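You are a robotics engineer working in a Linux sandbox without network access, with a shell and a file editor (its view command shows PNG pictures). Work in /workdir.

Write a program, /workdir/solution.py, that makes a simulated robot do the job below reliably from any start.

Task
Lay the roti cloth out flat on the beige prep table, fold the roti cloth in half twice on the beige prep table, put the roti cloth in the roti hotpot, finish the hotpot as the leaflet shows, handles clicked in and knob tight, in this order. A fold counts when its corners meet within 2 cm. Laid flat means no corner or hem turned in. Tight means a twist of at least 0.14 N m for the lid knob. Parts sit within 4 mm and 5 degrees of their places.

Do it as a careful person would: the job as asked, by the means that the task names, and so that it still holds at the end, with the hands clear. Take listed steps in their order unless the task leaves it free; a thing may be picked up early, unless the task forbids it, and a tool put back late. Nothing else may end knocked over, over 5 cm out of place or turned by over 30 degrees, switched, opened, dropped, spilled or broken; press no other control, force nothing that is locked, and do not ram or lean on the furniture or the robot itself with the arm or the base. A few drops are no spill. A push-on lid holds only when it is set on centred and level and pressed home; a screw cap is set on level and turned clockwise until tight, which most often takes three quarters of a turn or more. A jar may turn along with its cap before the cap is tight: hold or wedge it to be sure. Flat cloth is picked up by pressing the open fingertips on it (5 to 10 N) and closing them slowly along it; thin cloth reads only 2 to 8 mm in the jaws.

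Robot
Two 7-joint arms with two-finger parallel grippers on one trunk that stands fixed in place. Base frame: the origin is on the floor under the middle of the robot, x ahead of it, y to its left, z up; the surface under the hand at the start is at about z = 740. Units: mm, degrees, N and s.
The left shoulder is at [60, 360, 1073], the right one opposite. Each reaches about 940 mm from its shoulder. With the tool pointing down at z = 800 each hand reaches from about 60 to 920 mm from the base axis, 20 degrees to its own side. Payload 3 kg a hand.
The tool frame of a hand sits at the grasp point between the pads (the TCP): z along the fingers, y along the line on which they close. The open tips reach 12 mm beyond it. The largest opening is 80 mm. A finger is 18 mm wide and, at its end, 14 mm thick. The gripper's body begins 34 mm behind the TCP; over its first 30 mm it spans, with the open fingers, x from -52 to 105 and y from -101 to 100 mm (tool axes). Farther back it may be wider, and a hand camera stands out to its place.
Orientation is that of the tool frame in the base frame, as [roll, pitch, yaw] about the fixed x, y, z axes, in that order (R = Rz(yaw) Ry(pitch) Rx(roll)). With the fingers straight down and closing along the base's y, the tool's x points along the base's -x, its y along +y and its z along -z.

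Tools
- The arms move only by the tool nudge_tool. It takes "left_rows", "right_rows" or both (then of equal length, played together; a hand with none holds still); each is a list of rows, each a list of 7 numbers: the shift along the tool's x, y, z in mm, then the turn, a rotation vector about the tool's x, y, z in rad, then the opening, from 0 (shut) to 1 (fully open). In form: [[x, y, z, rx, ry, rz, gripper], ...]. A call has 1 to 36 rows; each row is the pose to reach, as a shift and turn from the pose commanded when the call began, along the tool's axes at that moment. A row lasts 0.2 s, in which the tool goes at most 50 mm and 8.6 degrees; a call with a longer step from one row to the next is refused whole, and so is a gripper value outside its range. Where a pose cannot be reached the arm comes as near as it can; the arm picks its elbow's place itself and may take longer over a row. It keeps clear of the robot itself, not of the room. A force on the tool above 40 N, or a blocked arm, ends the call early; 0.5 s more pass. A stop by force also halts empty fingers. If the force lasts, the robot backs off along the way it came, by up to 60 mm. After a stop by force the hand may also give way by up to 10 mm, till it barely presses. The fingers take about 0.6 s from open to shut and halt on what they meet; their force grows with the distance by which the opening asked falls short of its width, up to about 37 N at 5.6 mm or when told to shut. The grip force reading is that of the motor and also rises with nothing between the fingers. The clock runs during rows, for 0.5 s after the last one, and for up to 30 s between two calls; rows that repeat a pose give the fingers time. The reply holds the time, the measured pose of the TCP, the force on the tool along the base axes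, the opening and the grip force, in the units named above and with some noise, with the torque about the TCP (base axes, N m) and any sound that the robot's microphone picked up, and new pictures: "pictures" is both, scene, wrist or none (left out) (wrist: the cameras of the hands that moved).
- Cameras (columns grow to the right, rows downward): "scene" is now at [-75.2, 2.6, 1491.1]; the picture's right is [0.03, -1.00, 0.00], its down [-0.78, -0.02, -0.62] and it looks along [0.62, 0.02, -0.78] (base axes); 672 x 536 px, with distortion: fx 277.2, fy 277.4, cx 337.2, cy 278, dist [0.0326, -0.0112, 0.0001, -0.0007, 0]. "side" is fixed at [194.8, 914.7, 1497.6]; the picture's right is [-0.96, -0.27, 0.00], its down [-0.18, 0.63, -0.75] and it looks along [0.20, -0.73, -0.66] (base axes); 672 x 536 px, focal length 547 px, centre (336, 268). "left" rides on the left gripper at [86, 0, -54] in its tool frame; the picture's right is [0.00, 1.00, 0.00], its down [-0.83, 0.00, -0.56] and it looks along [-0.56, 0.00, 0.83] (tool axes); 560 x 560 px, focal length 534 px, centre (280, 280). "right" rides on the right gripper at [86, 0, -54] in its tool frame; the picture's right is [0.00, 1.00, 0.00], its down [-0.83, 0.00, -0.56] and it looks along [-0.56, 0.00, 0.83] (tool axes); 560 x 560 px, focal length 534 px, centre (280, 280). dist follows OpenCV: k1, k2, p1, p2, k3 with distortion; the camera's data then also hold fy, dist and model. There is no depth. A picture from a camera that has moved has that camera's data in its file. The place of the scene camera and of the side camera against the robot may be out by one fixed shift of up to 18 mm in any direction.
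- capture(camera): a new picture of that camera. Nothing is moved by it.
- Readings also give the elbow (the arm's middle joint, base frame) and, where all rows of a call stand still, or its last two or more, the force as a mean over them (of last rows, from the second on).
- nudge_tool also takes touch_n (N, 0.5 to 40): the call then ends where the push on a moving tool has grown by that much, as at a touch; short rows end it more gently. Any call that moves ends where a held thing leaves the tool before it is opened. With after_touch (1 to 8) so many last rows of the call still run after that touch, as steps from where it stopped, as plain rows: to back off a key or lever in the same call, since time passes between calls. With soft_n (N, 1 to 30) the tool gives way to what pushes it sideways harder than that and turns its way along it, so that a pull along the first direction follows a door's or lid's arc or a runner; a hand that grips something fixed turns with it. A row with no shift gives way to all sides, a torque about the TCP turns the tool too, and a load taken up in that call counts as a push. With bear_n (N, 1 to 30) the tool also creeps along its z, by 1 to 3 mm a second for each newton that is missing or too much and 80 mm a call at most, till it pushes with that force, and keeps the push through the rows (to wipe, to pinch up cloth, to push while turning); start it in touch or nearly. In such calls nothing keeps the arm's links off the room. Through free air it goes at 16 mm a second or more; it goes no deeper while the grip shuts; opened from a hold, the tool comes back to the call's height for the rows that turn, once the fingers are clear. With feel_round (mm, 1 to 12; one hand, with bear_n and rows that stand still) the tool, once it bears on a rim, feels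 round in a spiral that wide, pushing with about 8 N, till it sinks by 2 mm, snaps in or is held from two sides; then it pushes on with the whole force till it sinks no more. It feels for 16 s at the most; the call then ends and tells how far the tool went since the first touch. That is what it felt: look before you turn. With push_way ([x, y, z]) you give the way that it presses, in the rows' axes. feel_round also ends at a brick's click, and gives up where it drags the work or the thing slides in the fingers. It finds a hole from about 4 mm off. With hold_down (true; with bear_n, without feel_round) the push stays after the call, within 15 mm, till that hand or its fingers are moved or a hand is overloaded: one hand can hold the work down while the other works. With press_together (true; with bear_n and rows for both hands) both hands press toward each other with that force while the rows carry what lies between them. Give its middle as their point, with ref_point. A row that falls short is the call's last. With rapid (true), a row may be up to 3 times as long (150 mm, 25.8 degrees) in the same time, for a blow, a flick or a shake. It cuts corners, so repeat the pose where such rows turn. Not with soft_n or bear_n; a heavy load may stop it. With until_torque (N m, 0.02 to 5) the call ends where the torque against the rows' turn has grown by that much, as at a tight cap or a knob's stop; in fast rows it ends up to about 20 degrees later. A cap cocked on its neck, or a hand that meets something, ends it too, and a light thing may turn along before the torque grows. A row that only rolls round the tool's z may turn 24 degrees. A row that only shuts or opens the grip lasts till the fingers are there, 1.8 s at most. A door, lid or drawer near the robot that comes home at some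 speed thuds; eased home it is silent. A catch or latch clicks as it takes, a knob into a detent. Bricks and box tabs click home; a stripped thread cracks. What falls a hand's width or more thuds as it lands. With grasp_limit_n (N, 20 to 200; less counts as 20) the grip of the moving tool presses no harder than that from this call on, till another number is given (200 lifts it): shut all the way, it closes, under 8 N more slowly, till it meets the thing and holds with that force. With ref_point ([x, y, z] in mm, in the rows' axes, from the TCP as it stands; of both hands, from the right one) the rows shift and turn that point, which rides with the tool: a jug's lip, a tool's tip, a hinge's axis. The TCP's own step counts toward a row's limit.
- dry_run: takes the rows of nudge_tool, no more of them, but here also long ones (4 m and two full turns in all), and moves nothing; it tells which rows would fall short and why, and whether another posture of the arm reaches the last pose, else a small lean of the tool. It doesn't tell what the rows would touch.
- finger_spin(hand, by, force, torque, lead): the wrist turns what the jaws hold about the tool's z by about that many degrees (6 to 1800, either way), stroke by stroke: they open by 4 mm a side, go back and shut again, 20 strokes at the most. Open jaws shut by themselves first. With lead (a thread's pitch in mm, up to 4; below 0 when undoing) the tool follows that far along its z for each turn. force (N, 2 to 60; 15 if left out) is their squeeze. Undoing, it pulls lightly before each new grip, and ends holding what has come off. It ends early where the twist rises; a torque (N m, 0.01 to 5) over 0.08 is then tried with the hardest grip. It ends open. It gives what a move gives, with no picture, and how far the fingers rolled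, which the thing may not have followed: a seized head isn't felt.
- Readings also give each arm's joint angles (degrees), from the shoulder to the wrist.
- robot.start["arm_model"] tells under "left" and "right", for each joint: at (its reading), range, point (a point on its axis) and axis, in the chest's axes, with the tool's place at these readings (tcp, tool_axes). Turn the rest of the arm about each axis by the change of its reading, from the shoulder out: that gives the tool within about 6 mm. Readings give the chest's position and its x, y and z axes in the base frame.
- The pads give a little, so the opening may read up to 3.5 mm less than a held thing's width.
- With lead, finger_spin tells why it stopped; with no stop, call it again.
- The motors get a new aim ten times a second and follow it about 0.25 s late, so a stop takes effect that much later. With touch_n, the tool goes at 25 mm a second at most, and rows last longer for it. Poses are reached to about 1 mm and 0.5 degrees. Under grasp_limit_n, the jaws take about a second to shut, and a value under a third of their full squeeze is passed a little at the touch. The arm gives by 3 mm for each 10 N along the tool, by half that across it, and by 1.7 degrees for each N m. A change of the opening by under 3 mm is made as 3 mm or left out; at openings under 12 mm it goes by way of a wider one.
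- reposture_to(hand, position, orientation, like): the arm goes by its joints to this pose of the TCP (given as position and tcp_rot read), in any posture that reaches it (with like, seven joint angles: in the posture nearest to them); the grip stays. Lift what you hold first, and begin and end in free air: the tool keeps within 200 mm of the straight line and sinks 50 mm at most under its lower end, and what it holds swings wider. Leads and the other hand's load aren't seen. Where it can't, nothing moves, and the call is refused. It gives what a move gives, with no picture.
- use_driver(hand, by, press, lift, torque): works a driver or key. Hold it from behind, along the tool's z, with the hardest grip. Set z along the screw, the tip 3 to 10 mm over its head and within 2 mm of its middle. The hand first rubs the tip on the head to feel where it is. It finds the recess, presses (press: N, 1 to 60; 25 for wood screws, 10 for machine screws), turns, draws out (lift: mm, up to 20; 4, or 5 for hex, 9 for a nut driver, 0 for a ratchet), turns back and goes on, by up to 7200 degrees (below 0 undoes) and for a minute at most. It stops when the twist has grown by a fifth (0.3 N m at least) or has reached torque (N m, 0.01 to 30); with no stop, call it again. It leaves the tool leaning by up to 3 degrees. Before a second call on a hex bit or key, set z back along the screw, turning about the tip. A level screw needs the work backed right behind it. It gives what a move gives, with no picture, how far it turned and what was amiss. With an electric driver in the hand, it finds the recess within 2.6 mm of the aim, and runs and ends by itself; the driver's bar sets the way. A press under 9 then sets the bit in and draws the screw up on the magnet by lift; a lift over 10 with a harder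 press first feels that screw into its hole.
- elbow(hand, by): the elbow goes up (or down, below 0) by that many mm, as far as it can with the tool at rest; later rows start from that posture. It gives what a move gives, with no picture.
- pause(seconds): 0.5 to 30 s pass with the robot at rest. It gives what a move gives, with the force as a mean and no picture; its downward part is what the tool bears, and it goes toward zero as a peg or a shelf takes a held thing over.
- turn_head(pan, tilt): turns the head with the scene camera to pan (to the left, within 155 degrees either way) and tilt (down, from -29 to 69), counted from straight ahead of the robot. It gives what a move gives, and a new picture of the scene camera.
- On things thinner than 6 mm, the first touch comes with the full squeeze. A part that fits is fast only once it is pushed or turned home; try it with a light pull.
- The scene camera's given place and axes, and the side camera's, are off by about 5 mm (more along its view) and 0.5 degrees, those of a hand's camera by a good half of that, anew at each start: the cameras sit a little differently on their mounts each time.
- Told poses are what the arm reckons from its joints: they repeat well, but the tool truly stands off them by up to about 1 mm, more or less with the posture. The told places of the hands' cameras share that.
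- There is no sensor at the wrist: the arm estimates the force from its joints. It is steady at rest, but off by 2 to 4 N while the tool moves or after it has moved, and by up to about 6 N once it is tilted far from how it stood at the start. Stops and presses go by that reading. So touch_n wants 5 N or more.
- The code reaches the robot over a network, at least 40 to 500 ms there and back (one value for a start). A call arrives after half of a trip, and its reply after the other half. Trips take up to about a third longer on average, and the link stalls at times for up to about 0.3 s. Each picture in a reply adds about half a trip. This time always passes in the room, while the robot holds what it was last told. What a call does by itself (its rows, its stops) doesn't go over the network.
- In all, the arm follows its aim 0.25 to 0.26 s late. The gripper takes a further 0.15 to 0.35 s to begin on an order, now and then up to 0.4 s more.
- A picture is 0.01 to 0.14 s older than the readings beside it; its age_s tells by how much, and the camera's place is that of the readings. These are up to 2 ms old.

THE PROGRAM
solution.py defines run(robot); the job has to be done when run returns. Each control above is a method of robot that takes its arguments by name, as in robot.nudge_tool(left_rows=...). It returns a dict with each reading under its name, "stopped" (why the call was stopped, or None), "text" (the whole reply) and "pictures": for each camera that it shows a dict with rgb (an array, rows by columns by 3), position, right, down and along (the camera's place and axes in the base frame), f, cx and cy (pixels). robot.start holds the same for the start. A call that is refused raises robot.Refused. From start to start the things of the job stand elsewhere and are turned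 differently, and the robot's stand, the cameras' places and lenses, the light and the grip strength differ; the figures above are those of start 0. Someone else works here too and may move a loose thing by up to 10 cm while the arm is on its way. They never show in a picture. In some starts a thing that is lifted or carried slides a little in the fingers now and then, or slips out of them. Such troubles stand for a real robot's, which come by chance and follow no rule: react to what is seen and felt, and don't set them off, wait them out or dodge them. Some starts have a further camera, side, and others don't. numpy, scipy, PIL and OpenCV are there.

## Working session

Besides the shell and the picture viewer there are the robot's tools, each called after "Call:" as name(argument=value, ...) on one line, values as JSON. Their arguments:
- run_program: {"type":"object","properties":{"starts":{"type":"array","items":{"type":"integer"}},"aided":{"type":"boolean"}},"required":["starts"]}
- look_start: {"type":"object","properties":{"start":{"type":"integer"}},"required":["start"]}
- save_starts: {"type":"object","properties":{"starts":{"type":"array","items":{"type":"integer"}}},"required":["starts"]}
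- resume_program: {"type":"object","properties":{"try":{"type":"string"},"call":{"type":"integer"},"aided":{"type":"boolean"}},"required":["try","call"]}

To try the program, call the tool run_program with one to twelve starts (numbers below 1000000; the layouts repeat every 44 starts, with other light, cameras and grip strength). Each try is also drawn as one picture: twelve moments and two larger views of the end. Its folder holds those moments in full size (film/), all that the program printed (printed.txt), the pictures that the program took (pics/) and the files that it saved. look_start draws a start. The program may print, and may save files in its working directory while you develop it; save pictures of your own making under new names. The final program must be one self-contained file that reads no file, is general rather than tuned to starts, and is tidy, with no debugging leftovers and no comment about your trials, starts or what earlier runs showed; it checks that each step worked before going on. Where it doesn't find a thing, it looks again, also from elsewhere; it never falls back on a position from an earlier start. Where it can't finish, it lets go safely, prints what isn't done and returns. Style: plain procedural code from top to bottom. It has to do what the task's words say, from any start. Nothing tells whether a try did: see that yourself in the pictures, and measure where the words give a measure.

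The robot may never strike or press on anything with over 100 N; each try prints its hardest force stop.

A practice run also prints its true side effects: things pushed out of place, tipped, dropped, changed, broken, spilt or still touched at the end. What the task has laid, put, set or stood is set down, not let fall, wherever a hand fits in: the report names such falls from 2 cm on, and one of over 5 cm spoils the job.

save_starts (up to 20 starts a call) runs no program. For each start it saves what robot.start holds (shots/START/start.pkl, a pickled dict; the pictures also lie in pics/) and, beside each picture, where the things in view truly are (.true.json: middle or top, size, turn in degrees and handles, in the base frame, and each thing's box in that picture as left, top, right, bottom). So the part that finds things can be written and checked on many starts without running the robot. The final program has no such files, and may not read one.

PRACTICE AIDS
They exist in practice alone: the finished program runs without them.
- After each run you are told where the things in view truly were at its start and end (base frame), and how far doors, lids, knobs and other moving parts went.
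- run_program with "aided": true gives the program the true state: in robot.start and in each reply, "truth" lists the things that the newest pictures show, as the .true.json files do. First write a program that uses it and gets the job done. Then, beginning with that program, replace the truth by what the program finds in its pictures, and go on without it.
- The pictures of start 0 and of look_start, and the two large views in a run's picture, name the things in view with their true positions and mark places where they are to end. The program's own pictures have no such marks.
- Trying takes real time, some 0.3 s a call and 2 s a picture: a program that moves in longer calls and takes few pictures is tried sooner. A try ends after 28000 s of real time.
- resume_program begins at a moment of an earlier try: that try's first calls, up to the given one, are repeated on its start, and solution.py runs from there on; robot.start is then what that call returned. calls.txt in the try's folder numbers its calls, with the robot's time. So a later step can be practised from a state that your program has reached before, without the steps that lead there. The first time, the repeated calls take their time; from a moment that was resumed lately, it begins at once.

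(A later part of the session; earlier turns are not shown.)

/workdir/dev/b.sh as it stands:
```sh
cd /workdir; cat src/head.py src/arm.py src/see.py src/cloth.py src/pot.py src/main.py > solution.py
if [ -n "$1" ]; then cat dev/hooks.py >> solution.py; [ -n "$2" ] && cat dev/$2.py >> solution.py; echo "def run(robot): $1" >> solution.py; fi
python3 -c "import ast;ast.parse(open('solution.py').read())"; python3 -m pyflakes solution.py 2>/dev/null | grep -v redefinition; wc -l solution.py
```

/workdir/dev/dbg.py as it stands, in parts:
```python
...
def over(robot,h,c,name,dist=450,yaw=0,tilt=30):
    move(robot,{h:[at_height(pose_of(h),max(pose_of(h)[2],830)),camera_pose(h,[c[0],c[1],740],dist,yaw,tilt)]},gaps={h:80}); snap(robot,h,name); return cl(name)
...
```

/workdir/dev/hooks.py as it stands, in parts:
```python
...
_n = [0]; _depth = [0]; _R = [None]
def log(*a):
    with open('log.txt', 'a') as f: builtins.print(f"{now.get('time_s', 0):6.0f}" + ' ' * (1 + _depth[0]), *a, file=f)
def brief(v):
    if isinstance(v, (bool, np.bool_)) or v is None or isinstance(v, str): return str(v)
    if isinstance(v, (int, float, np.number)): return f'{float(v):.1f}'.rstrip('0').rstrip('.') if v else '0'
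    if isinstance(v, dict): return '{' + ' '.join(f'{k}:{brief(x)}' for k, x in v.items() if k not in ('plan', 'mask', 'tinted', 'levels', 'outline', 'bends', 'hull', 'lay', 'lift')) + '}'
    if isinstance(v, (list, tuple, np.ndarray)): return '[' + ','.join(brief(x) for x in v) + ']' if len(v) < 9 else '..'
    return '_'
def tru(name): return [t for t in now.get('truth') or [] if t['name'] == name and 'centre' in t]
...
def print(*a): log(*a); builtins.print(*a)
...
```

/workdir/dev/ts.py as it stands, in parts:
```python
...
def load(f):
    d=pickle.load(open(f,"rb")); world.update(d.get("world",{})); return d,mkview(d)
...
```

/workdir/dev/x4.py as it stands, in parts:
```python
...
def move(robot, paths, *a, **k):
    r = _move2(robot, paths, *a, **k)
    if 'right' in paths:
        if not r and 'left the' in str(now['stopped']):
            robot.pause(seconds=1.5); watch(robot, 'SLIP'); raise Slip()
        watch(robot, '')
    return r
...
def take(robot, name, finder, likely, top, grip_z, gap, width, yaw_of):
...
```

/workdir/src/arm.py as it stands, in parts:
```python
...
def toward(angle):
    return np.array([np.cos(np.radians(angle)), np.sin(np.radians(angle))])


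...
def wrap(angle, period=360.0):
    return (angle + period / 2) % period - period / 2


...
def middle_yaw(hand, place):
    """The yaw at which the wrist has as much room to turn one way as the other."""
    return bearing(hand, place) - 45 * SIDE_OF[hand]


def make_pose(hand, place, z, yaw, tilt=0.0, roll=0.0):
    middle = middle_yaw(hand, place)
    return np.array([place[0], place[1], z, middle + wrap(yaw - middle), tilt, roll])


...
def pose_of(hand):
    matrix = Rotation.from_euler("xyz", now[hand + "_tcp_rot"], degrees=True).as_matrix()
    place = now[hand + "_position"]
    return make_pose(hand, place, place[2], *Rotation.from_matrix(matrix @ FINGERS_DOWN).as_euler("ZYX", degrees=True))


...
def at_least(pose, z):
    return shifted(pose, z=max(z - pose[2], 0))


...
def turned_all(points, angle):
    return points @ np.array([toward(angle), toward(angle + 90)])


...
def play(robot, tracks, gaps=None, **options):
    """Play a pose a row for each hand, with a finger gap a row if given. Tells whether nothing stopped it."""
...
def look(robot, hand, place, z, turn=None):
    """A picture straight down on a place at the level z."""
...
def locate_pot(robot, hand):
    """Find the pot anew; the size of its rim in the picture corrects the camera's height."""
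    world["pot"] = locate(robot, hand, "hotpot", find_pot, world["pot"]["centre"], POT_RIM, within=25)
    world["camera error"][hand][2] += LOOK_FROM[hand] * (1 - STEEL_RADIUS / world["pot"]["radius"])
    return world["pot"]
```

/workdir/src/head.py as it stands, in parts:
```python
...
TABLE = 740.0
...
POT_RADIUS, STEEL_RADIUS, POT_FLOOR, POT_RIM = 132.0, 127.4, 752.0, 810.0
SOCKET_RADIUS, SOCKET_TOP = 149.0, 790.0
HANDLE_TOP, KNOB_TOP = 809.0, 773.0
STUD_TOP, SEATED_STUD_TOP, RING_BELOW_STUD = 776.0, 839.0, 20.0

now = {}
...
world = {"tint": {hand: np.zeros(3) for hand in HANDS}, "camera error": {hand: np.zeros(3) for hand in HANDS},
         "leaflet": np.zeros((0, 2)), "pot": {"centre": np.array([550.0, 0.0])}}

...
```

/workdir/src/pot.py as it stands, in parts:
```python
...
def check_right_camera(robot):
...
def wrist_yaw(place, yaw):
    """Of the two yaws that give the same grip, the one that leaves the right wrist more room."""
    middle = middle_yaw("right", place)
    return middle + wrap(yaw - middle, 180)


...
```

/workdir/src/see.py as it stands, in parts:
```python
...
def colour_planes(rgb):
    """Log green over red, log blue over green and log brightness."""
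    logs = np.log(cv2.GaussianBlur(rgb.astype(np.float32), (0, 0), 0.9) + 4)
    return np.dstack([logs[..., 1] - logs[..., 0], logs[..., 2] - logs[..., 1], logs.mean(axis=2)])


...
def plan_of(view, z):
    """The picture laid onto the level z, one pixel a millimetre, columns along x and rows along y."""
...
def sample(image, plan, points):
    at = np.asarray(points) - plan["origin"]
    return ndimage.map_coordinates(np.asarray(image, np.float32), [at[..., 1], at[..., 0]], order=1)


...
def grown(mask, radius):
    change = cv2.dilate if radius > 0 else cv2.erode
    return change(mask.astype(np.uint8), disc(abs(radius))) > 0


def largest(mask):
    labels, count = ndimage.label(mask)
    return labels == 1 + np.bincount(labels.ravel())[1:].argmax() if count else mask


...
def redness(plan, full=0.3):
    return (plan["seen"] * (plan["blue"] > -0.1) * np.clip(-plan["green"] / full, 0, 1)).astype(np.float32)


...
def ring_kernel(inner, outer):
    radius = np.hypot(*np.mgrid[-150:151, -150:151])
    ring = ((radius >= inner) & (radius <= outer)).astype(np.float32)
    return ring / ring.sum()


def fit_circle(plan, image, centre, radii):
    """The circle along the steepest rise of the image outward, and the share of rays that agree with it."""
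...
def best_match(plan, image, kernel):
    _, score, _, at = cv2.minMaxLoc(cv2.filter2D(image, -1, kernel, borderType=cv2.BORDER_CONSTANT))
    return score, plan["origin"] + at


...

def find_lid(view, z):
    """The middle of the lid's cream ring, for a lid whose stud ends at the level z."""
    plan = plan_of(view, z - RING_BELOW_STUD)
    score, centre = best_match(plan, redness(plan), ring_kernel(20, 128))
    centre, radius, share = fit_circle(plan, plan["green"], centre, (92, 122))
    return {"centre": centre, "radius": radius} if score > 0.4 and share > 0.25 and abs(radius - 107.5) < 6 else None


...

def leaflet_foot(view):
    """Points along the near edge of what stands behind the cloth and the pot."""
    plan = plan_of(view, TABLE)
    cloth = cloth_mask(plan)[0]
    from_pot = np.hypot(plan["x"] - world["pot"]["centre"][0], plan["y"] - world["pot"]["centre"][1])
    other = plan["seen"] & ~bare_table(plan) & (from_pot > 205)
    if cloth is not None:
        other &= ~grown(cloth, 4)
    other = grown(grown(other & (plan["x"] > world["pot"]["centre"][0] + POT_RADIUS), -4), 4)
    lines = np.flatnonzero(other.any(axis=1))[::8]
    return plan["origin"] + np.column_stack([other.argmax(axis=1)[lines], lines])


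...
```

View /workdir/dev/v.png

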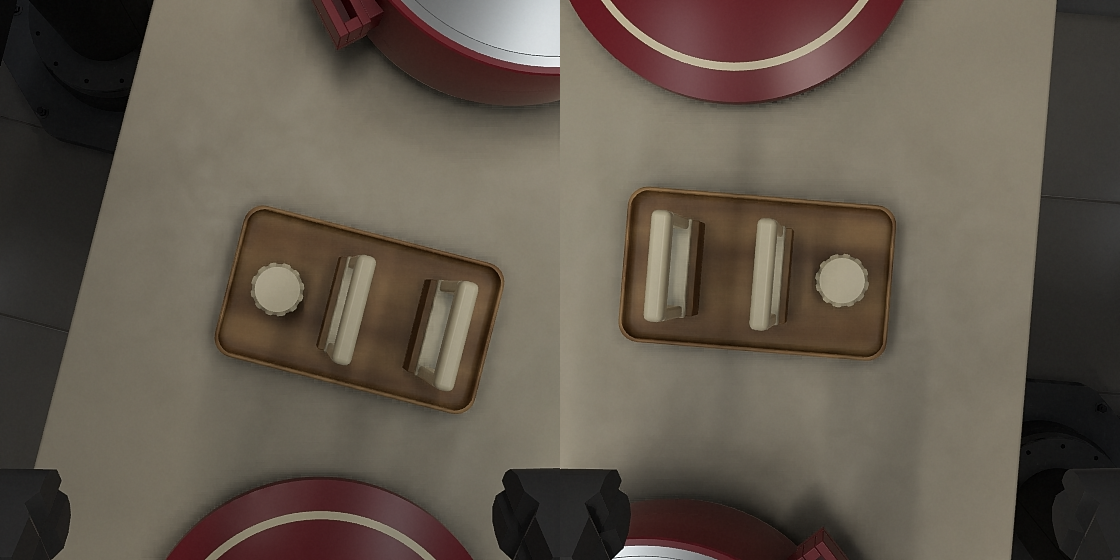

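```bash
cd /workdir; grep -E 'press_down|snap|->|feel' runs/066_start12/log.txt | cut -c1-160 | head -12; cat > dev/x6.py <<'E'
def nearest_true(name, c): return min(tru(name), key=lambda t: np.linalg.norm(np.array(t['centre'][:2]) - c))
def drop_run(robot, name, path, step, frac, gap):
    path = np.vstack([pose_of('right'), path])
    legs = np.maximum(np.linalg.norm(np.diff(path[:, :3], axis=0), axis=1) / step, np.abs(np.diff(path[:, 3:], axis=0)).sum(axis=1) / 8.2)
    marks = np.concatenate([[0], np.cumsum(np.ceil(legs + 1e-6))]); ticks = np.arange(1, marks[-1] + 1)
    track = np.column_stack([np.interp(ticks, marks, c) for c in path.T]); k = int(frac * len(track))
    track = track[:k + 4]
    play(robot, {'right': track}, [0] * k + [gap] * (len(track) - k)); robot.pause(seconds=1.5)
    at = track[min(k + 1, len(track) - 1)][:2]
    look(robot, 'right', at, 790)
    if not tru(name): log('DROP', name, 'not seen'); return
    t = nearest_true(name, at); c = np.array(t['centre'][:2])
    log('DROP', name, f'step {step} frac {frac:.2f} view {_n[0] + 1}', brief(t['centre']), 'from pot', round(np.linalg.norm(c - world['pot']['centre'])), 'tilt', t['tilt'], 'yaw', t['yaw'], t['foot_top_z'])
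    look(robot, 'right', c, t['foot_top_z'][1]); look(robot, 'right', c + [0, 110], t['foot_top_z'][1])
def drops(robot):
    rng = np.random.default_rng(int(abs(now['right_position'][0] * 100)))
    now.update(robot.capture(camera='scene')); world['pot']['centre'] = np.array(tru('roti hotpot')[0]['centre'][:2])
    check_right_camera(robot); pot = locate_pot(robot, 'right'); socket = 90 + wrap(pot['sockets'] - 90, 180)
    for i in range(2):
        at = take(robot, "handle", find_handle, world["tray"] + [20, 0], HANDLE_TOP, HANDLE_TOP - 7, 40, 11.5, lambda handle: wrist_yaw(handle["centre"], handle["heading"]))
        place = pot["centre"] + SOCKET_RADIUS * toward(socket); over = make_pose("right", place, 877, wrist_yaw(place, socket + 90))
        move(robot, {"right": [at_least(pose_of("right"), 877)]}, step=20)
        if i: over[3] = pose_of('right')[3]
        drop_run(robot, 'hotpot handle', [over], 25 if i else 45, rng.uniform(0, 0.75), 30)
    take(robot, "lid knob", find_knob, world["knob"], KNOB_TOP, KNOB_TOP - 5, 60, 35, lambda knob: wrist_yaw(knob["centre"], 0))
    move(robot, {"right": [at_least(pose_of("right"), 880)]}, step=30)
    drop_run(robot, 'lid knob', [make_pose('right', pot['centre'], 880, pose_of('right')[3])], 30, rng.uniform(0, 0.5), 55)
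    take(robot, "lid", lambda view: find_lid(view, STUD_TOP), world["tray"] + [30, -280], STUD_TOP, STUD_TOP + 3, 25, 5.3, lambda lid: middle_yaw("right", lid["centre"]))
    move(robot, {"right": [at_least(pose_of("right"), 893)]}, step=20)
    drop_run(robot, 'hotpot lid', [make_pose('right', pot['centre'], 893, pose_of('right')[3])], 25, rng.uniform(0.2, 0.85), 25)
E
sh dev/b.sh "dev(robot, drops)" x6
```

```text
    24   -> [429.3,-354.5] gaps 80.0 80.0
    44   -> [477.1,-346.4] gaps 80.0 11.5
    48  press_down 24 (call 38)
    48   !! heard: snap (call 39)
    51   -> 836.8 gaps 80.0 11.5
    75   -> [539.7,-334.5] gaps 80.0 11.5
    79  press_down 24 (call 60)
    82   -> 838.1 gaps 80.0 11.5
   126    -> [509.2,-560.9] gaps 80.0 5.2
   134   press_down 8 (call 96)
   137    -> 841.9 gaps 80.0 5.2
   161    -> [429.6,-354.5] gaps 80.0 34.4
1225 solution.py
```

Call:
run_program(starts=[44,45,46,47,49,50,51,53], aided=true)

```text
start 44: the program ran to its end; ended at 140 s after 77 calls; force stops 0; side effects: none; picture: runs/068_start44/film.png
truly, at the start (base frame, mm): roti cloth middle [502.0, 112.0, 754.0], its own corners [[405.0, 108.0, 741.0], [485.0, 157.0, 741.0], [635.0, 146.0, 741.0], [540.0, 54.0, 803.0]], 29% lying open; beige prep table top [645.0, -180.0, 740.0], turned -90.0 degrees; roti hotpot top [487.0, -90.0, 752.0], turned 168.0 degrees; roti hotpot middle [487.0, -90.0, 775.0], turned 168.0 degrees; hotpot lid middle [488.0, -652.0, 758.0], turned 89.0 degrees; lid knob middle [350.0, -384.0, 758.0], turned -96.0 degrees; hotpot handle middle [398.0, -389.0, 778.0], turned -96.0 degrees; hotpot handle middle [462.0, -395.0, 778.0], turned -96.0 degrees; handle tray middle [410.0, -390.0, 750.0], turned -96.0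 degrees; hotpot leaflet middle [807.0, -46.0, 873.0], turned -92.0 degrees
truly, at the end (base frame, mm): roti cloth middle [502.0, 112.0, 754.0], its own corners [[405.0, 108.0, 741.0], [485.0, 157.0, 741.0], [635.0, 146.0, 741.0], [540.0, 54.0, 803.0]], 29% lying open; beige prep table top [645.0, -180.0, 740.0], turned -90.0 degrees; roti hotpot top [487.0, -90.0, 752.0], turned 168.0 degrees; roti hotpot middle [487.0, -90.0, 775.0], turned 168.0 degrees; hotpot lid middle [488.0, -293.0, 826.0], turned 89.0 degrees; lid knob middle [407.0, -259.0, 754.0], turned -96.0 degrees; hotpot handle middle [468.0, -132.0, 783.0], turned -97.0 degrees; hotpot handle middle [490.0, -391.0, 775.0], turned 95.0 degrees; handle tray middle [410.0, -391.0, 750.0], turned -96.0 degrees

start 45: the program ran to its end; ended at 135 s after 77 calls; force stops 0; side effects: none; picture: runs/068_start45/film.png
truly, at the start (base frame, mm): roti cloth middle [619.0, 146.0, 754.0], its own corners [[537.0, 171.0, 741.0], [633.0, 204.0, 741.0], [769.0, 177.0, 741.0], [629.0, 72.0, 742.0]], 34% lying open; beige prep table top [745.0, -180.0, 740.0], turned -90.0 degrees; roti hotpot top [572.0, -146.0, 752.0], turned -91.0 degrees; roti hotpot middle [572.0, -146.0, 775.0], turned -91.0 degrees; hotpot lid middle [613.0, -685.0, 758.0], turned 37.0 degrees; lid knob middle [446.0, -397.0, 758.0], turned -90.0 degrees; hotpot handle middle [494.0, -397.0, 778.0], turned -90.0 degrees; hotpot handle middle [558.0, -397.0, 778.0], turned -90.0 degrees; handle tray middle [506.0, -397.0, 750.0], turned -90.0 degrees
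truly, at the end (base frame, mm): roti cloth middle [619.0, 146.0, 754.0], its own corners [[537.0, 171.0, 741.0], [633.0, 204.0, 741.0], [769.0, 177.0, 741.0], [629.0, 72.0, 742.0]], 34% lying open; roti hotpot top [572.0, -146.0, 752.0], turned -91.0 degrees; roti hotpot middle [572.0, -146.0, 775.0], turned -91.0 degrees; hotpot lid middle [606.0, -556.0, 764.0], turned 36.0 degrees; lid knob middle [455.0, -420.0, 758.0], turned 70.0 degrees; hotpot handle middle [453.0, -253.0, 771.0], turned -90.0 degrees; hotpot handle middle [537.0, -363.0, 780.0], turned -92.0 degrees; handle tray middle [505.0, -397.0, 750.0], turned -90.0 degrees

start 46: the program ran to its end; ended at 164 s after 80 calls; force stops 0; side effects: none; picture: runs/068_start46/film.png
truly, at the start (base frame, mm): roti cloth middle [456.0, 64.0, 763.0], its own corners [[363.0, 93.0, 741.0], [482.0, 95.0, 741.0], [580.0, 89.0, 741.0], [436.0, -8.0, 798.0]], 29% lying open; beige prep table top [645.0, -180.0, 740.0], turned -90.0 degrees; roti hotpot top [498.0, -133.0, 752.0], turned -164.0 degrees; roti hotpot middle [498.0, -133.0, 775.0], turned -164.0 degrees; hotpot lid middle [427.0, -714.0, 758.0], turned 55.0 degrees; lid knob middle [385.0, -400.0, 758.0], turned -90.0 degrees; hotpot handle middle [433.0, -400.0, 778.0], turned -90.0 degrees; hotpot handle middle [497.0, -400.0, 778.0], turned -90.0 degrees; handle tray middle [445.0, -400.0, 750.0], turned -90.0 degrees
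truly, at the end (base frame, mm): roti cloth middle [456.0, 64.0, 763.0], its own corners [[363.0, 93.0, 741.0], [482.0, 95.0, 741.0], [580.0, 89.0, 741.0], [436.0, -8.0, 798.0]], 29% lying open; beige prep table top [645.0, -180.0, 740.0], turned -90.0 degrees; roti hotpot top [498.0, -133.0, 752.0], turned -164.0 degrees; roti hotpot middle [498.0, -133.0, 775.0], turned -164.0 degrees; hotpot lid middle [423.0, -476.0, 797.0], turned 56.0 degrees; lid knob middle [439.0, -278.0, 754.0], turned -86.0 degrees; hotpot handle middle [440.0, -338.0, 757.0], turned 86.0 degrees; hotpot handle middle [498.0, -399.0, 778.0], turned -90.0 degrees; handle tray middle [445.0, -400.0, 750.0], turned -90.0 degrees

start 47: the program ran to its end; ended at 154 s after 77 calls; force stops 0; side effects: hotpot handle0 on the floor; picture: runs/068_start47/film.png
truly, at the start (base frame, mm): roti cloth middle [624.0, 141.0, 755.0], its own corners [[542.0, 174.0, 741.0], [634.0, 204.0, 741.0], [758.0, 169.0, 747.0], [700.0, 97.0, 756.0]], 26% lying open; beige prep table top [795.0, -130.0, 740.0], turned -90.0 degrees; roti hotpot top [611.0, -31.0, 752.0], turned -100.0 degrees; roti hotpot middle [611.0, -31.0, 775.0], turned -100.0 degrees; hotpot lid middle [685.0, -647.0, 758.0], turned -152.0 degrees; lid knob middle [508.0, -288.0, 758.0], turned -99.0 degrees; hotpot handle middle [556.0, -296.0, 778.0], turned -99.0 degrees; hotpot handle middle [619.0, -306.0, 778.0], turned -99.0 degrees; handle tray middle [567.0, -298.0, 750.0], turned -99.0 degrees
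truly, at the end (base frame, mm): roti cloth middle [624.0, 141.0, 755.0], its own corners [[542.0, 174.0, 741.0], [634.0, 204.0, 741.0], [758.0, 169.0, 747.0], [700.0, 97.0, 756.0]], 26% lying open; beige prep table top [795.0, -130.0, 740.0], turned -90.0 degrees; roti hotpot top [611.0, -31.0, 752.0], turned -100.0 degrees; roti hotpot middle [611.0, -31.0, 775.0], turned -100.0 degrees; hotpot lid middle [666.0, -319.0, 774.0], turned -152.0 degrees; lid knob middle [551.0, -181.0, 754.0], turned -100.0 degrees; hotpot handle middle [529.0, 496.0, 7.0], turned 31.0 degrees; hotpot handle middle [579.0, -29.0, 759.0], turned -8.0 degrees; handle tray middle [567.0, -298.0, 750.0], turned -99.0 degrees

start 49: the program ran to its end; ended at 108 s after 68 calls; force stops 0; side effects: none; picture: runs/068_start49/film.png
truly, at the start (base frame, mm): roti cloth middle [552.0, 181.0, 753.0], its own corners [[446.0, 172.0, 741.0], [514.0, 250.0, 741.0], [675.0, 265.0, 741.0], [617.0, 69.0, 741.0]], 39% lying open; beige prep table top [645.0, -130.0, 740.0], turned -90.0 degrees; roti hotpot top [472.0, -30.0, 752.0], turned -146.0 degrees; roti hotpot middle [472.0, -30.0, 775.0], turned -146.0 degrees; hotpot lid middle [459.0, -643.0, 758.0], turned -175.0 degrees; lid knob middle [399.0, -344.0, 758.0], turned -97.0 degrees; hotpot handle middle [446.0, -349.0, 778.0], turned -97.0 degrees; hotpot handle middle [510.0, -356.0, 778.0], turned -97.0 degrees; handle tray middle [458.0, -350.0, 750.0], turned -97.0 degrees; hotpot leaflet middle [804.0, 44.0, 873.0], turned -90.0 degrees
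truly, at the end (base frame, mm): roti cloth middle [552.0, 181.0, 753.0], its own corners [[446.0, 172.0, 741.0], [514.0, 250.0, 741.0], [675.0, 265.0, 741.0], [617.0, 69.0, 741.0]], 39% lying open; beige prep table top [645.0, -130.0, 740.0], turned -90.0 degrees; roti hotpot top [472.0, -30.0, 752.0], turned -146.0 degrees; roti hotpot middle [472.0, -30.0, 775.0], turned -146.0 degrees; hotpot lid middle [459.0, -643.0, 758.0], turned -175.0 degrees; lid knob middle [397.0, -341.0, 758.0], turned -97.0 degrees; hotpot handle middle [439.0, 17.0, 759.0], turned 57.0 degrees; hotpot handle middle [432.0, -369.0, 768.0], turned -2.0 degrees; hotpot leaflet middle [804.0, 44.0, 873.0], turned -90.0 degrees
GiveUp the lid knob is not to be seen

start 50: the program ran to its end; ended at 136 s after 76 calls; force stops 0; side effects: none; picture: runs/068_start50/film.png
truly, at the start (base frame, mm): roti cloth middle [505.0, 249.0, 751.0], its own corners [[406.0, 242.0, 741.0], [496.0, 288.0, 741.0], [640.0, 293.0, 741.0], [596.0, 192.0, 747.0]], 31% lying open; beige prep table top [645.0, -30.0, 740.0], turned -90.0 degrees; roti hotpot top [486.0, 68.0, 752.0], turned 100.0 degrees; roti hotpot middle [486.0, 68.0, 775.0], turned 100.0 degrees; hotpot lid middle [401.0, -535.0, 758.0], turned -125.0 degrees; lid knob middle [343.0, -213.0, 758.0], turned -96.0 degrees; hotpot handle middle [391.0, -218.0, 778.0], turned -96.0 degrees; hotpot handle middle [455.0, -225.0, 778.0], turned -96.0 degrees; handle tray middle [403.0, -219.0, 750.0], turned -96.0 degrees; hotpot leaflet middle [809.0, 116.0, 873.0], turned -82.0 degrees
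truly, at the end (base frame, mm): roti cloth middle [505.0, 249.0, 751.0], its own corners [[406.0, 242.0, 741.0], [496.0, 288.0, 741.0], [640.0, 293.0, 741.0], [596.0, 192.0, 747.0]], 31% lying open; beige prep table top [645.0, -30.0, 740.0], turned -90.0 degrees; roti hotpot top [486.0, 68.0, 752.0], turned 100.0 degrees; roti hotpot middle [486.0, 68.0, 775.0], turned 100.0 degrees; hotpot lid middle [470.0, -43.0, 828.0], turned -121.0 degrees; lid knob middle [387.0, -131.0, 754.0], turned -96.0 degrees; hotpot handle middle [391.0, -218.0, 778.0], turned -96.0 degrees; hotpot handle middle [564.0, 52.0, 759.0], turned -2.0 degrees

start 51: the program ran to its end; ended at 131 s after 76 calls; force stops 0; side effects: hotpot handle0 on the floor; picture: runs/068_start51/film.png
truly, at the start (base frame, mm): roti cloth middle [613.0, 219.0, 751.0], its own corners [[511.0, 190.0, 741.0], [590.0, 274.0, 741.0], [706.0, 339.0, 741.0], [706.0, 157.0, 741.0]], 36% lying open; beige prep table top [745.0, -80.0, 740.0], turned -90.0 degrees; roti hotpot top [547.0, -14.0, 752.0], turned -6.0 degrees; roti hotpot middle [547.0, -14.0, 775.0], turned -6.0 degrees; hotpot lid middle [605.0, -573.0, 758.0], turned 43.0 degrees; lid knob middle [469.0, -280.0, 758.0], turned -89.0 degrees; hotpot handle middle [517.0, -279.0, 778.0], turned -89.0 degrees; hotpot handle middle [581.0, -278.0, 778.0], turned -89.0 degrees; handle tray middle [529.0, -279.0, 750.0], turned -89.0 degrees; hotpot leaflet middle [853.0, 91.0, 873.0], turned -98.0 degrees
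truly, at the end (base frame, mm): roti cloth middle [613.0, 219.0, 751.0], its own corners [[511.0, 190.0, 741.0], [590.0, 274.0, 741.0], [706.0, 339.0, 741.0], [706.0, 157.0, 741.0]], 36% lying open; beige prep table top [745.0, -80.0, 740.0], turned -90.0 degrees; roti hotpot top [547.0, -14.0, 752.0], turned -6.0 degrees; roti hotpot middle [547.0, -14.0, 775.0], turned -6.0 degrees; hotpot lid middle [575.0, -314.0, 779.0], turned 45.0 degrees; lid knob middle [395.0, -107.0, 757.0], turned -67.0 degrees; hotpot handle middle [173.0, -367.0, 7.0], turned 0.0 degrees; hotpot handle middle [601.0, -186.0, 747.0], turned -147.0 degrees; handle tray middle [529.0, -281.0, 750.0], turned -90.0 degrees

start 53: the program ran to its end; ended at 148 s after 78 calls; force stops 0; side effects: none; picture: runs/068_start53/film.png
truly, at the start (base frame, mm): roti cloth middle [487.0, 201.0, 756.0], its own corners [[405.0, 233.0, 741.0], [507.0, 265.0, 741.0], [633.0, 204.0, 741.0], [472.0, 124.0, 740.0]], 31% lying open; beige prep table top [645.0, -80.0, 740.0], turned -90.0 degrees; roti hotpot top [432.0, -3.0, 752.0], turned -126.0 degrees; roti hotpot middle [432.0, -3.0, 775.0], turned -126.0 degrees; hotpot lid middle [488.0, -641.0, 758.0], turned -47.0 degrees; lid knob middle [396.0, -289.0, 758.0], turned -86.0 degrees; hotpot handle middle [444.0, -286.0, 778.0], turned -86.0 degrees; hotpot handle middle [508.0, -281.0, 778.0], turned -86.0 degrees; handle tray middle [456.0, -285.0, 750.0], turned -86.0 degrees; hotpot leaflet middle [755.0, 54.0, 873.0], turned -90.0 degrees
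truly, at the end (base frame, mm): roti cloth middle [487.0, 201.0, 756.0], its own corners [[405.0, 233.0, 741.0], [507.0, 265.0, 741.0], [633.0, 204.0, 741.0], [472.0, 124.0, 740.0]], 31% lying open; beige prep table top [645.0, -80.0, 740.0], turned -90.0 degrees; roti hotpot middle [432.0, -3.0, 775.0], turned -126.0 degrees; hotpot lid middle [437.0, -75.0, 828.0], turned -47.0 degrees; lid knob middle [303.0, -115.0, 754.0], turned 131.0 degrees; hotpot handle middle [354.0, 8.0, 759.0], turned 68.0 degrees; hotpot handle middle [530.0, -159.0, 747.0], turned 4.0 degrees
```

```bash
cd /workdir; for d in runs/068_*; do echo == ${d#*start}; grep -E 'DROP|left the' $d/log.txt | cut -c8-150 | sed 's/stopped in row//'; done; sed -n 1,400p runs/064_start16/log.txt | grep -B6 -A3 'left the' | cut -c1-200; cat runs/064_start16/calls.txt | sed -n '135,150p' | cut -c1-200
```

```text
== 44
 DROP hotpot handle step 45 frac 0.24 view 10 [490,-391,775] from pot 301 tilt 180 yaw 95.0 [744.0, 806.0]
 DROP hotpot handle step 25 frac 0.53 view 15 [468,-132,783] from pot 46 tilt 0 yaw -97.0 [752.0, 814.0]
 DROP lid knob step 30 frac 0.32 view 19 [407,-259,754] from pot 186 tilt 0 yaw -96.0 [740.0, 769.0]
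 DROP hotpot lid step 25 frac 0.63 view 24 [488,-293,826] from pot 203 tilt 1 yaw 89.0 [805.0, 848.0]
== 45
 DROP hotpot handle step 45 frac 0.12 view 10 [537,-363,780] from pot 220 tilt 13 yaw -92.0 [742.0, 817.0]
 DROP hotpot handle step 25 frac 0.46 view 15 [453,-253,771] from pot 159 tilt 0 yaw -90.0 [740.0, 802.0]
 DROP lid knob step 30 frac 0.09 view 19 [455,-420,758] from pot 297 tilt 180 yaw 70.0 [744.0, 773.0]
 DROP hotpot lid step 25 frac 0.21 view 24 [606,-556,764] from pot 412 tilt 3 yaw 36.0 [736.0, 792.0]
== 46
 !!  5 (right hand): the held thing left the tool; the commanded pose is now the measured one (call 23)
 DROP hotpot handle step 45 frac 0.71 view 10 [433,-399,778] from pot 273 tilt 0 yaw -90.0 [747.0, 809.0]
 DROP hotpot handle step 25 frac 0.31 view 15 [401,-355,782] from pot 242 tilt 167 yaw 78.0 [744.0, 820.0]
 DROP lid knob step 30 frac 0.40 view 20 [439,-278,754] from pot 156 tilt 0 yaw -86.0 [740.0, 769.0]
 DROP hotpot lid step 25 frac 0.46 view 25 [423,-476,797] from pot 351 tilt 21 yaw 56.0 [720.0, 875.0]
== 47
 DROP hotpot handle step 45 frac 0.65 view 10 [579,-29,759] from pot 32 tilt 91 yaw -8.0 [751.0, 766.0]
 DROP hotpot handle step 25 frac 0.57 view 15 [579,-29,759] from pot 32 tilt 91 yaw -8.0 [751.0, 766.0]
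 DROP lid knob step 30 frac 0.30 view 19 [551,-181,754] from pot 161 tilt 0 yaw -100.0 [740.0, 769.0]
 DROP hotpot lid step 25 frac 0.48 view 24 [666,-319,774] from pot 293 tilt 8 yaw -152.0 [730.0, 817.0]
== 49
 DROP hotpot handle step 45 frac 0.43 view 10 [439,17,759] from pot 57 tilt 91 yaw 57.0 [751.0, 766.0]
 DROP hotpot handle step 25 frac 0.03 view 15 [432,-369,768] from pot 340 tilt 111 yaw -2.0 [743.0, 794.0]
== 50
 DROP hotpot handle step 45 frac 0.60 view 10 [564,52,759] from pot 80 tilt 91 yaw -2.0 [751.0, 766.0]
 !!  4 (right hand): the held thing left the tool; the commanded pose is now the measured one (call 38)
 DROP hotpot handle step 25 frac 0.62 view 15 [564,52,759] from pot 80 tilt 91 yaw -2.0 [751.0, 766.0]
 DROP lid knob step 30 frac 0.20 view 19 [387,-131,754] from pot 222 tilt 0 yaw -96.0 [740.0, 769.0]
 DROP hotpot lid step 25 frac 0.78 view 24 [470,-43,828] from pot 112 tilt 0 yaw -121.0 [810.0, 846.0]
== 51
 DROP hotpot handle step 45 frac 0.21 view 10 [579,-186,770] from pot 175 tilt 23 yaw -110.0 [738.0, 801.0]
 DROP hotpot handle step 25 frac 0.05 view 15 [514,-215,782] from pot 203 tilt 23 yaw -102.0 [740.0, 824.0]
 DROP lid knob step 30 frac 0.34 view 19 [395,-107,757] from pot 178 tilt 70 yaw -67.0 [730.0, 784.0]
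 DROP hotpot lid step 25 frac 0.50 view 24 [575,-314,779] from pot 301 tilt 0 yaw 45.0 [761.0, 797.0]
== 53
 DROP hotpot handle step 45 frac 0.10 view 11 [530,-159,747] from pot 183 tilt 91 yaw 4.0 [739.0, 754.0]
 DROP hotpot handle step 25 frac 0.46 view 16 [354,8,759] from pot 79 tilt 91 yaw 68.0 [751.0, 766.0]
 DROP lid knob step 30 frac 0.43 view 20 [303,-115,754] from pot 170 tilt 180 yaw 131.0 [740.0, 769.0]
 DROP hotpot lid step 25 frac 0.85 view 25 [437,-75,828] from pot 71 tilt 0 yaw -47.0 [810.0, 846.0]
```

```bash
cd /workdir; cat > dev/t10.py <<'E'
import pickle,glob,cv2,numpy as np,sys,re
ims=[]
for d in sorted(glob.glob('runs/068_*')):
    for m in re.finditer(r'DROP (hotpot handle|lid knob).*view (\d+)',open(d+'/log.txt').read()):
        v=pickle.load(open(glob.glob(f'{d}/{int(m[2]):03d}_*.pkl')[0],'rb'))
        im=v['pic']['rgb'][180:380,180:380,::-1].copy(); cv2.putText(im,d[-2:]+':'+m[2],(2,12),0,0.45,(0,255,255),1); ims.append(im)
while len(ims)%8: ims.append(ims[0]*0)
cv2.imwrite('dev/v.png',np.vstack([np.hstack(ims[i:i+8]) for i in range(0,len(ims),8)]))
E
python3 dev/t10.py
```

```text
(no output)
```

View /workdir/dev/v.png

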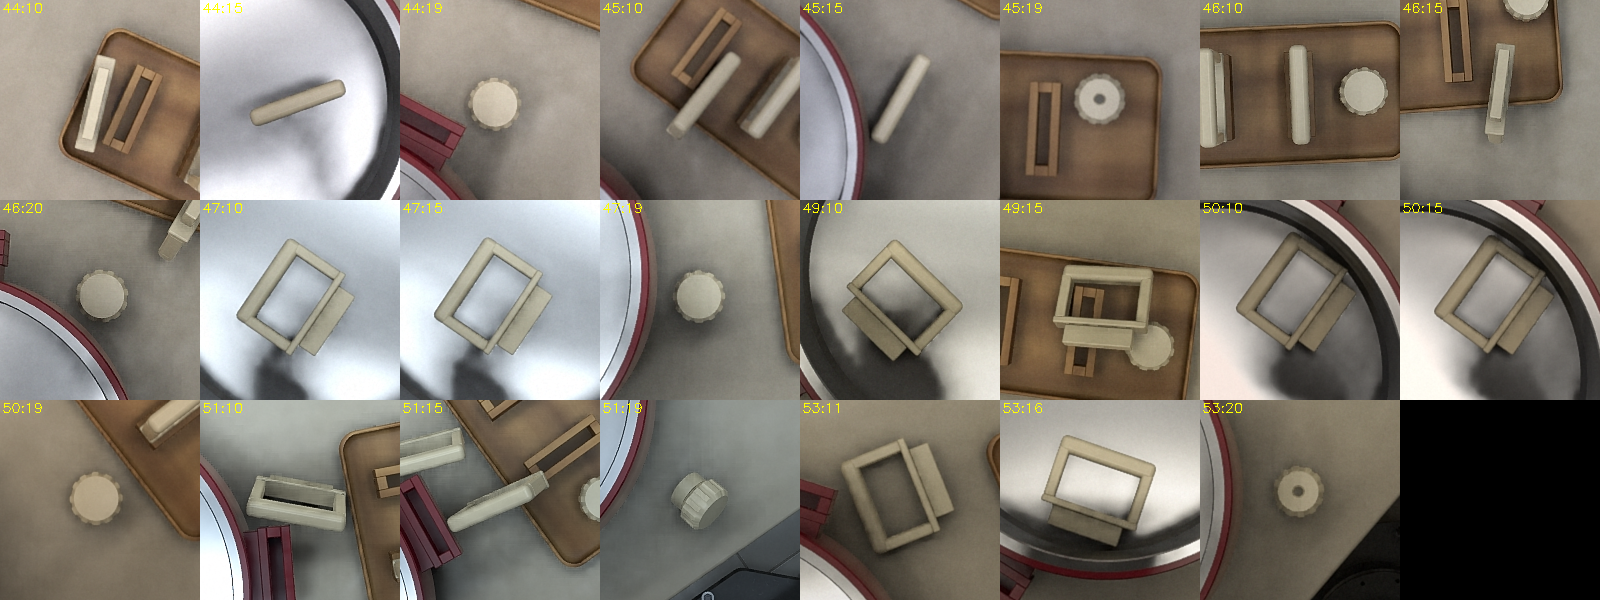

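```bash
cd /workdir; cat dev/ts.py | head -30; cat > dev/t11.py <<'E'
import sys; sys.path.insert(0,'/workdir/dev')
import pickle,glob,re
src=''.join(open(f'/workdir/src/{n}.py').read() for n in ('head','arm','see','cloth','pot')); exec(src)
def load(f):
    d=pickle.load(open(f,'rb')); p=d['pic']
    view={n:np.array(p[n],float) for n in ("position","right","down","along","f","cx","cy")}
    view.update(position=d['position'],aim=d['aim'],planes=colour_planes(p['rgb'])-d['tint'],clear=d['clear'],yaw=0); world.update(d['world'])
    return view,d
def things(d,name): return [t for t in d['truth'] or [] if t['name']==name and 'centre' in t]
E
cat > dev/t12.py <<'E'
exec(open('/workdir/dev/t11.py').read())
for d_ in sorted(glob.glob('runs/068_*')):
    for m in re.finditer(r'DROP (hotpot handle|lid knob).*view (\d+)',open(d_+'/log.txt').read()):
        v,d=load(glob.glob(f'{d_}/{int(m[2]):03d}_*.pkl')[0])
        t=min(things(d,m[1]),key=lambda t:np.linalg.norm(t['centre'][:2]-v['aim']))
        if t['tilt']>5: continue
        P=plan_of(v,t['foot_top_z'][1]); c=np.array(t['centre'][:2])
        if 'handle' in m[1]:
            ins=c+turned_all(np.array([[a,b] for a in range(-26,27,2) for b in (-2,0,2)]),t['yaw']); out=c+turned_all(np.array([[a,b] for a in range(-26,27,2) for b in (-12,12)]),t['yaw'])
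        else:
            ins=c+np.array([r*toward(a) for r in (4,8,12) for a in range(0,360,20)]); out=c+np.array([23*toward(a) for a in range(0,360,10)])
        f=lambda q:' '.join(f"{np.percentile(sample(P[k],P,q),10):.2f}..{np.percentile(sample(P[k],P,q),90):.2f}" for k in ('green','blue','light'))
        print(d_[-2:],m[2],m[1][-4:],'in',f(ins),'| out',f(out))
E
python3 dev/t12.py
```

```text
import sys,glob,pickle,os
for n in ('head','arm','see'): exec(open(f'/workdir/src/{n}.py').read())
for n in ('cloth','pot'):
    if os.path.exists(f'/workdir/src/{n}.py'): exec(open(f'/workdir/src/{n}.py').read())
def mkview(d):
    p=d['pic']
    v={k:np.array(p[k],float) for k in('position','right','down','along','f','cx','cy')}; v['rgb']=p['rgb']
    if 'position' in d: v['position']=d['position']
    pl=colour_planes(p['rgb']); v['planes']=(pl-(table_tint(pl) if d.get('tint') is None else d['tint'])).astype(np.float32)
    c=np.ones((560,560),np.uint8); c[412:,:117]=0; c[412:,-117:]=0; v['clear']=d.get('clear',c); v['aim']=d.get('aim',v['position'][:2])
    return v
def load(f):
    d=pickle.load(open(f,"rb")); world.update(d.get("world",{})); return d,mkview(d)
def rgbplan(v,z):
    w=dict(v); w['planes']=v['rgb'].astype(np.float32); p=plan_of(w,z); return np.dstack([p['light'],p['blue'],p['green']]).astype(np.uint8)
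def draw(v,c,name,t=None,half=200,s=1.0,z=742,marks=()):
    im=np.ascontiguousarray(rgbplan(v,z).transpose(1,0,2)[::-1,::-1]); o=plan_of(v,z)['origin']
    px=lambda q:(int(round(PLAN-1-(q[1]-o[1]))),int(round(PLAN-1-(q[0]-o[0]))))
    m=(PLAN//2,PLAN//2); fs=.42/s
    if c:
        for q in c['outline'][::2]: im[px(q)[1]%PLAN,px(q)[0]%PLAN]=(255,0,0)
        for k in c['bends']:
            col=(0,255,255) if k['fit']>.8 else (255,0,255)
            cv2.line(im,px(k['tip']),px(k['tip']+12*toward(k['out'])),col,2)
            if k['fit']>.5: cv2.putText(im,f"{'WPD'[sum(k['kind'])]}{k['fit']*100:.0f}",px(k['tip']+22*toward(k['out'])+[-4,14]),0,fs,col,1 if s>.8 else 2)
        m=px(c['centre'])
    for q in marks: cv2.circle(im,px(q),2,(0,255,0),-1)
    if t:
        for i,k in enumerate(t['own_corners']):
            cv2.circle(im,px(k),3,(0,0,255),1); cv2.putText(im,f'{i}'+(f'+{int(k[2]-741)}' if k[2]>746 else ''),(px(k)[0]+4,px(k)[1]+12),0,fs,(0,0,255),1 if s>.8 else 2)
44 15 ndle in -0.01..0.00 -0.04..-0.03 5.09..5.19 | out 0.05..0.06 0.12..0.12 4.95..5.34
44 19 knob in -0.00..0.01 -0.03..-0.01 5.21..5.33 | out -0.01..0.01 0.00..0.03 4.62..5.02
45 15 ndle in -0.01..0.01 -0.04..-0.01 5.05..5.26 | out -0.00..0.01 0.01..0.04 4.39..4.71
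46 10 ndle in -0.00..0.00 -0.04..-0.02 5.12..5.18 | out -0.21..-0.13 -0.22..-0.10 4.08..4.23
46 20 knob in -0.01..0.00 -0.03..-0.01 4.94..5.11 | out -0.01..0.01 0.00..0.03 4.14..4.82
47 19 knob in -0.01..-0.00 -0.05..-0.03 5.01..5.21 | out -0.01..0.00 0.00..0.02 4.15..4.92
50 19 knob in -0.01..0.00 -0.03..-0.02 5.06..5.10 | out -0.01..0.00 -0.01..0.02 4.49..4.78
```

```bash
cd /workdir; grep -h ' lid {' runs/066_*/log.txt | sed 's/.*radius://; s/} .*//' | tr '\n' ' '; echo; cat dev/ed.py; cp -r src old/src_068; python3 - <<'E'
import sys; sys.path.insert(0,'/workdir/dev')
from ed import *
s=open('/workdir/src/see.py').read()
a=s.index('def find_lid('); b=s.index('def leaflet_foot(')
new='''def find_lid(view):
    """The middle of the lid's cream ring and, from the ring's size in the picture, the top of the lid's stud."""
    top = STUD_TOP + 30
    for _ in range(2):
        plan = plan_of(view, top - RING_BELOW_STUD)
        score, centre = best_match(plan, redness(plan), ring_kernel(20, 128))
        centre, radius, share = fit_circle(plan, plan["green"], centre, (90, 124))
        if score < 0.4 or share < 0.25:
            return None
        top += (view["position"][2] - top + RING_BELOW_STUD) * (1 - RING_RADIUS / radius)
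    return {"centre": centre, "top": top} if abs(radius - RING_RADIUS) < 3 and STUD_TOP - 12 < top < 890 else None


def wood(plan):
    return plan["seen"] & (plan["green"] < -0.08) & (plan["blue"] < -0.17)


def find_tray(view):
    plan = plan_of(view, TABLE + 8)
    tray = largest(grown(grown(wood(plan), -2), 4))
    return {"centre": plan["origin"] + cv2.minAreaRect(cv2.findNonZero(tray.astype(np.uint8)))[0]} if tray.sum() > 4000 else None


def cream_patches(view, height):
    """Boxes round the cream patches above each of many levels of brightness, taken as tops of parts of this height."""
    plan = plan_of(view, TABLE + height)
    cream = plan["seen"] & (np.hypot(plan["green"], plan["blue"] + 0.025) < 0.07)
    in_tray = cv2.blur(wood(plan).astype(np.float32), (61, 61)) > 0.3
    camera, patches = view["position"], []
    for level in np.arange(plan["light"].max() - 2, plan["light"].max(), 0.03):
        mask = grown(grown(cream & (plan["light"] > level), -1), 1).astype(np.uint8)
        for contour in cv2.findContours(mask, cv2.RETR_LIST, cv2.CHAIN_APPROX_SIMPLE)[0]:
            area, (at, size, angle) = -cv2.contourArea(contour, True), cv2.minAreaRect(contour)
            if 400 < area < 1500:
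                centre = plan["origin"] + at
                in_pot = np.linalg.norm(centre - world["pot"]["centre"]) < POT_RADIUS
                top = height + (world["level in pot"] if in_pot else TABLE + 5 * in_tray[int(at[1]), int(at[0])])
                scale = (camera[2] - top) / (camera[2] - TABLE - height)
                patches.append({"centre": camera[:2] + scale * (centre - camera[:2]), "top": top, "fill": area / np.prod(size),
                                "length": scale * max(size), "width": scale * min(size), "heading": angle + 90 * (size[0] < size[1])})
    return patches


def nearest_part(view, patches):
    """Of the patches that keep their shape over several levels of brightness, the one nearest to the view's aim."""
    for patch in sorted(patches, key=lambda patch: np.linalg.norm(patch["centre"] - view["aim"])):
        same = [other for other in patches if np.linalg.norm(other["centre"] - patch["centre"]) < 6]
        if len(same) > 2:
            return {"centre": np.mean([other["centre"] for other in same], axis=0), "top": patch["top"],
                    "heading": patch["heading"] + np.mean([wrap(other["heading"] - patch["heading"], 180) for other in same])}
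    return None


def find_handle(view):
    """A handle that stands upright and is not yet in a socket."""
    sockets = world["pot"]["centre"] + SOCKET_RADIUS * np.outer([1, -1], toward(world["pot"]["sockets"]))
    return nearest_part(view, [patch for patch in cream_patches(view, HANDLE_HEIGHT)
                               if 61 < patch["length"] < 72 and patch["width"] < 17 and patch["fill"] > 0.8
                               and cdist([patch["centre"]], sockets).min() > 20])


def find_knob(view):
    return nearest_part(view, [patch for patch in cream_patches(view, KNOB_HEIGHT)
                               if 27 < patch["width"] and patch["length"] < min(38, patch["width"] + 3) and 0.72 < patch["fill"] < 0.86])


'''
open('/workdir/src/see.py','w').write(s[:a]+new+s[b:])
h=open('/workdir/src/head.py').read()
h=h.replace('HANDLE_TOP, KNOB_TOP = 809.0, 773.0','HANDLE_HEIGHT, KNOB_HEIGHT = 62.0, 29.0').replace('STUD_TOP, SEATED_STUD_TOP, RING_BELOW_STUD = 776.0, 839.0, 20.0','STUD_TOP, SEATED_STUD_TOP = 776.0, 839.0\nRING_RADIUS, RING_BELOW_STUD = 107.0, 20.0')
h=h.replace('''"pot": {"centre": np.array([550.0, 0.0])}}''','''"pot": {"centre": np.array([550.0, 0.0]), "sockets": 0.0},
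         "level in pot": POT_FLOOR + 7, "socket top": SOCKET_TOP}''')
open('/workdir/src/head.py','w').write(h)
E
cat > dev/t13.py <<'E'
exec(open('/workdir/dev/t11.py').read())
import time
E={'h':[],'k':[],'l':[]}
for f in sorted(glob.glob(sys.argv[1])):
    v,d=load(f); world['pot'].setdefault('sockets',0)
    if not d['truth']: continue
    pots=things(d,'roti hotpot')
    if pots: world['pot']={'centre':np.array(pots[0]['centre'][:2]),'sockets':pots[0]['yaw']+90}
    for key,name,fn in (('h','hotpot handle',find_handle),('k','lid knob',find_knob),('l','hotpot lid',find_lid)):
        T=[t for t in things(d,name) if t['tilt']<10 and (key!='h' or t['foot_top_z'][1]<835)]
        near=[t for t in T if np.linalg.norm(t['centre'][:2]-v['aim'])<130]
        r=fn(v); tag=f.split('/')[1]+':'+f.split('/')[2][:3]
        if r is None:
            if near: print('MISS',key,tag,[(round(np.linalg.norm(t['centre'][:2]-v['aim'])),t['foot_top_z'][1]) for t in near])
            continue
        t=min(things(d,name),key=lambda t:np.linalg.norm(t['centre'][:2]-r['centre']),default=None)
        if t is None or np.linalg.norm(t['centre'][:2]-r['centre'])>12: print('FALSE',key,tag,r['centre'].round(), t and t['centre']); continue
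        if np.linalg.norm(r['centre']-v['aim'])<14 and np.any(d['world']['camera error']['right']):
            e=[*(r['centre']-t['centre'][:2]),r['top']-t['foot_top_z'][1],wrap(r.get('heading',t['yaw'])-t['yaw'],180) if key=='h' else 0]
            if t['tilt']<3: E[key].append(e)
            else: print('tilted',key,tag,t['tilt'],np.round(e,1))
for k,e in E.items():
    if e: e=np.array(e); print(k,len(e),'mean',e.mean(0).round(2),'sd',e.std(0).round(2),'max',np.abs(e).max(0).round(1))
E
time python3 dev/t13.py 'runs/068_*/*.pkl'
```

```text
106.8 106.8 106.4 106.3 106.7 106.7 106.7 106.6 106.6 107.2 107.2 106.6 106.6 106.8 107 106.9 107 107.3 107.2 106.6 106.7 106.6 106.7 106.8 106.8 
def sub(f,a,b):
    f='/workdir/src/'+f+'.py' if '/' not in f else f
    s=open(f).read(); assert s.count(a)==1,(f,s.count(a),a); open(f,'w').write(s.replace(a,b))
def func(f,name,new):
    import re
    f='/workdir/src/'+f+'.py'; s=open(f).read()
    m=re.search(r'^def '+name+r'\(.*?(?=^def |^# -----|\Z)',s,re.S|re.M); assert m,name
    open(f,'w').write(s[:m.start()]+(new.strip('\n')+'\n\n\n' if new else '')+s[m.end():])
MISS h 068_start44:001 [(50, 809.0), (21, 809.0)]
MISS k 068_start44:001 [(97, 773.0)]
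tilted h 068_start44:010 180 [-1.  -0.1 -4.  -0.3]
MISS l 068_start44:022 [(1, 776.0)]
MISS k 068_start44:023 [(80, 769.0)]
MISS k 068_start44:024 [(88, 769.0)]
MISS k 068_start44:025 [(111, 769.0)]
MISS h 068_start45:001 [(54, 809.0), (47, 809.0)]
MISS k 068_start45:001 [(94, 773.0)]
tilted h 068_start45:010 13 [ -1.7  -5.5 -15.   -0. ]
tilted k 068_start45:019 180 [-1.2  0.5  1.   0. ]
tilted l 068_start45:024 3 [ -2.3   2.2 -12.1   0. ]
MISS h 068_start46:001 [(34, 809.0), (45, 809.0)]
MISS k 068_start46:001 [(77, 773.0)]
MISS h 068_start46:024 [(33, 809.0)]
FALSE l 068_start46:024 [ 442. -459.] [423.0, -476.0, 797.0]
MISS h 068_start46:025 [(107, 809.0)]
tilted l 068_start46:025 21 [  6.3   4.1 -73.7   0. ]
MISS h 068_start46:026 [(82, 809.0)]
FALSE l 068_start46:026 [ 439. -457.] [423.0, -476.0, 797.0]
MISS h 068_start47:001 [(29, 809.0), (50, 809.0)]
MISS k 068_start47:001 [(71, 773.0)]
MISS k 068_start47:018 [(23, 769.0)]
FALSE l 068_start47:021 [ 667. -631.] [685.0, -647.0, 758.0]
tilted l 068_start47:024 8 [ -4.6   0.5 -27.7   0. ]
MISS h 068_start49:001 [(32, 809.0), (86, 809.0)]
MISS k 068_start49:001 [(41, 773.0)]
MISS k 068_start49:014 [(105, 773.0)]
MISS k 068_start49:015 [(45, 773.0)]
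MISS k 068_start49:016 [(89, 773.0)]
MISS k 068_start49:017 [(2, 773.0)]
MISS k 068_start49:018 [(41, 773.0)]
FALSE l 068_start49:024 [ 442. -653.] [459.0, -643.0, 758.0]
MISS h 068_start50:001 [(55, 809.0), (9, 809.0)]
MISS k 068_start50:001 [(103, 773.0)]
FALSE l 068_start50:021 [ 402. -521.] [401.0, -535.0, 758.0]
MISS k 068_start50:024 [(121, 769.0)]
MISS h 068_start51:001 [(27, 809.0), (78, 809.0)]
MISS l 068_start51:021 [(48, 776.0)]
MISS h 068_start53:001 [(52, 809.0), (117, 809.0)]
MISS k 068_start53:001 [(6, 773.0)]
tilted k 068_start53:020 180 [-0.5 -2.7  0.   0. ]
h 18 mean [-0.72  0.02 -1.78 -0.1 ] sd [0.69 0.4  2.42 0.37] max [2.8 0.8 7.  0.9]
k 13 mean [-0.37 -0.64  0.54  0.  ] sd [0.78 0.97 0.5  0.  ] max [1.5 2.5 1.  0. ]
l 10 mean [-0.64  0.26  6.37  0.  ] sd [ 0.79  0.66 20.09  0.  ] max [ 2.5  1.4 66.5  0. ]
real	2m29.303s
user	2m0.621s
sys	0m31.604s
```

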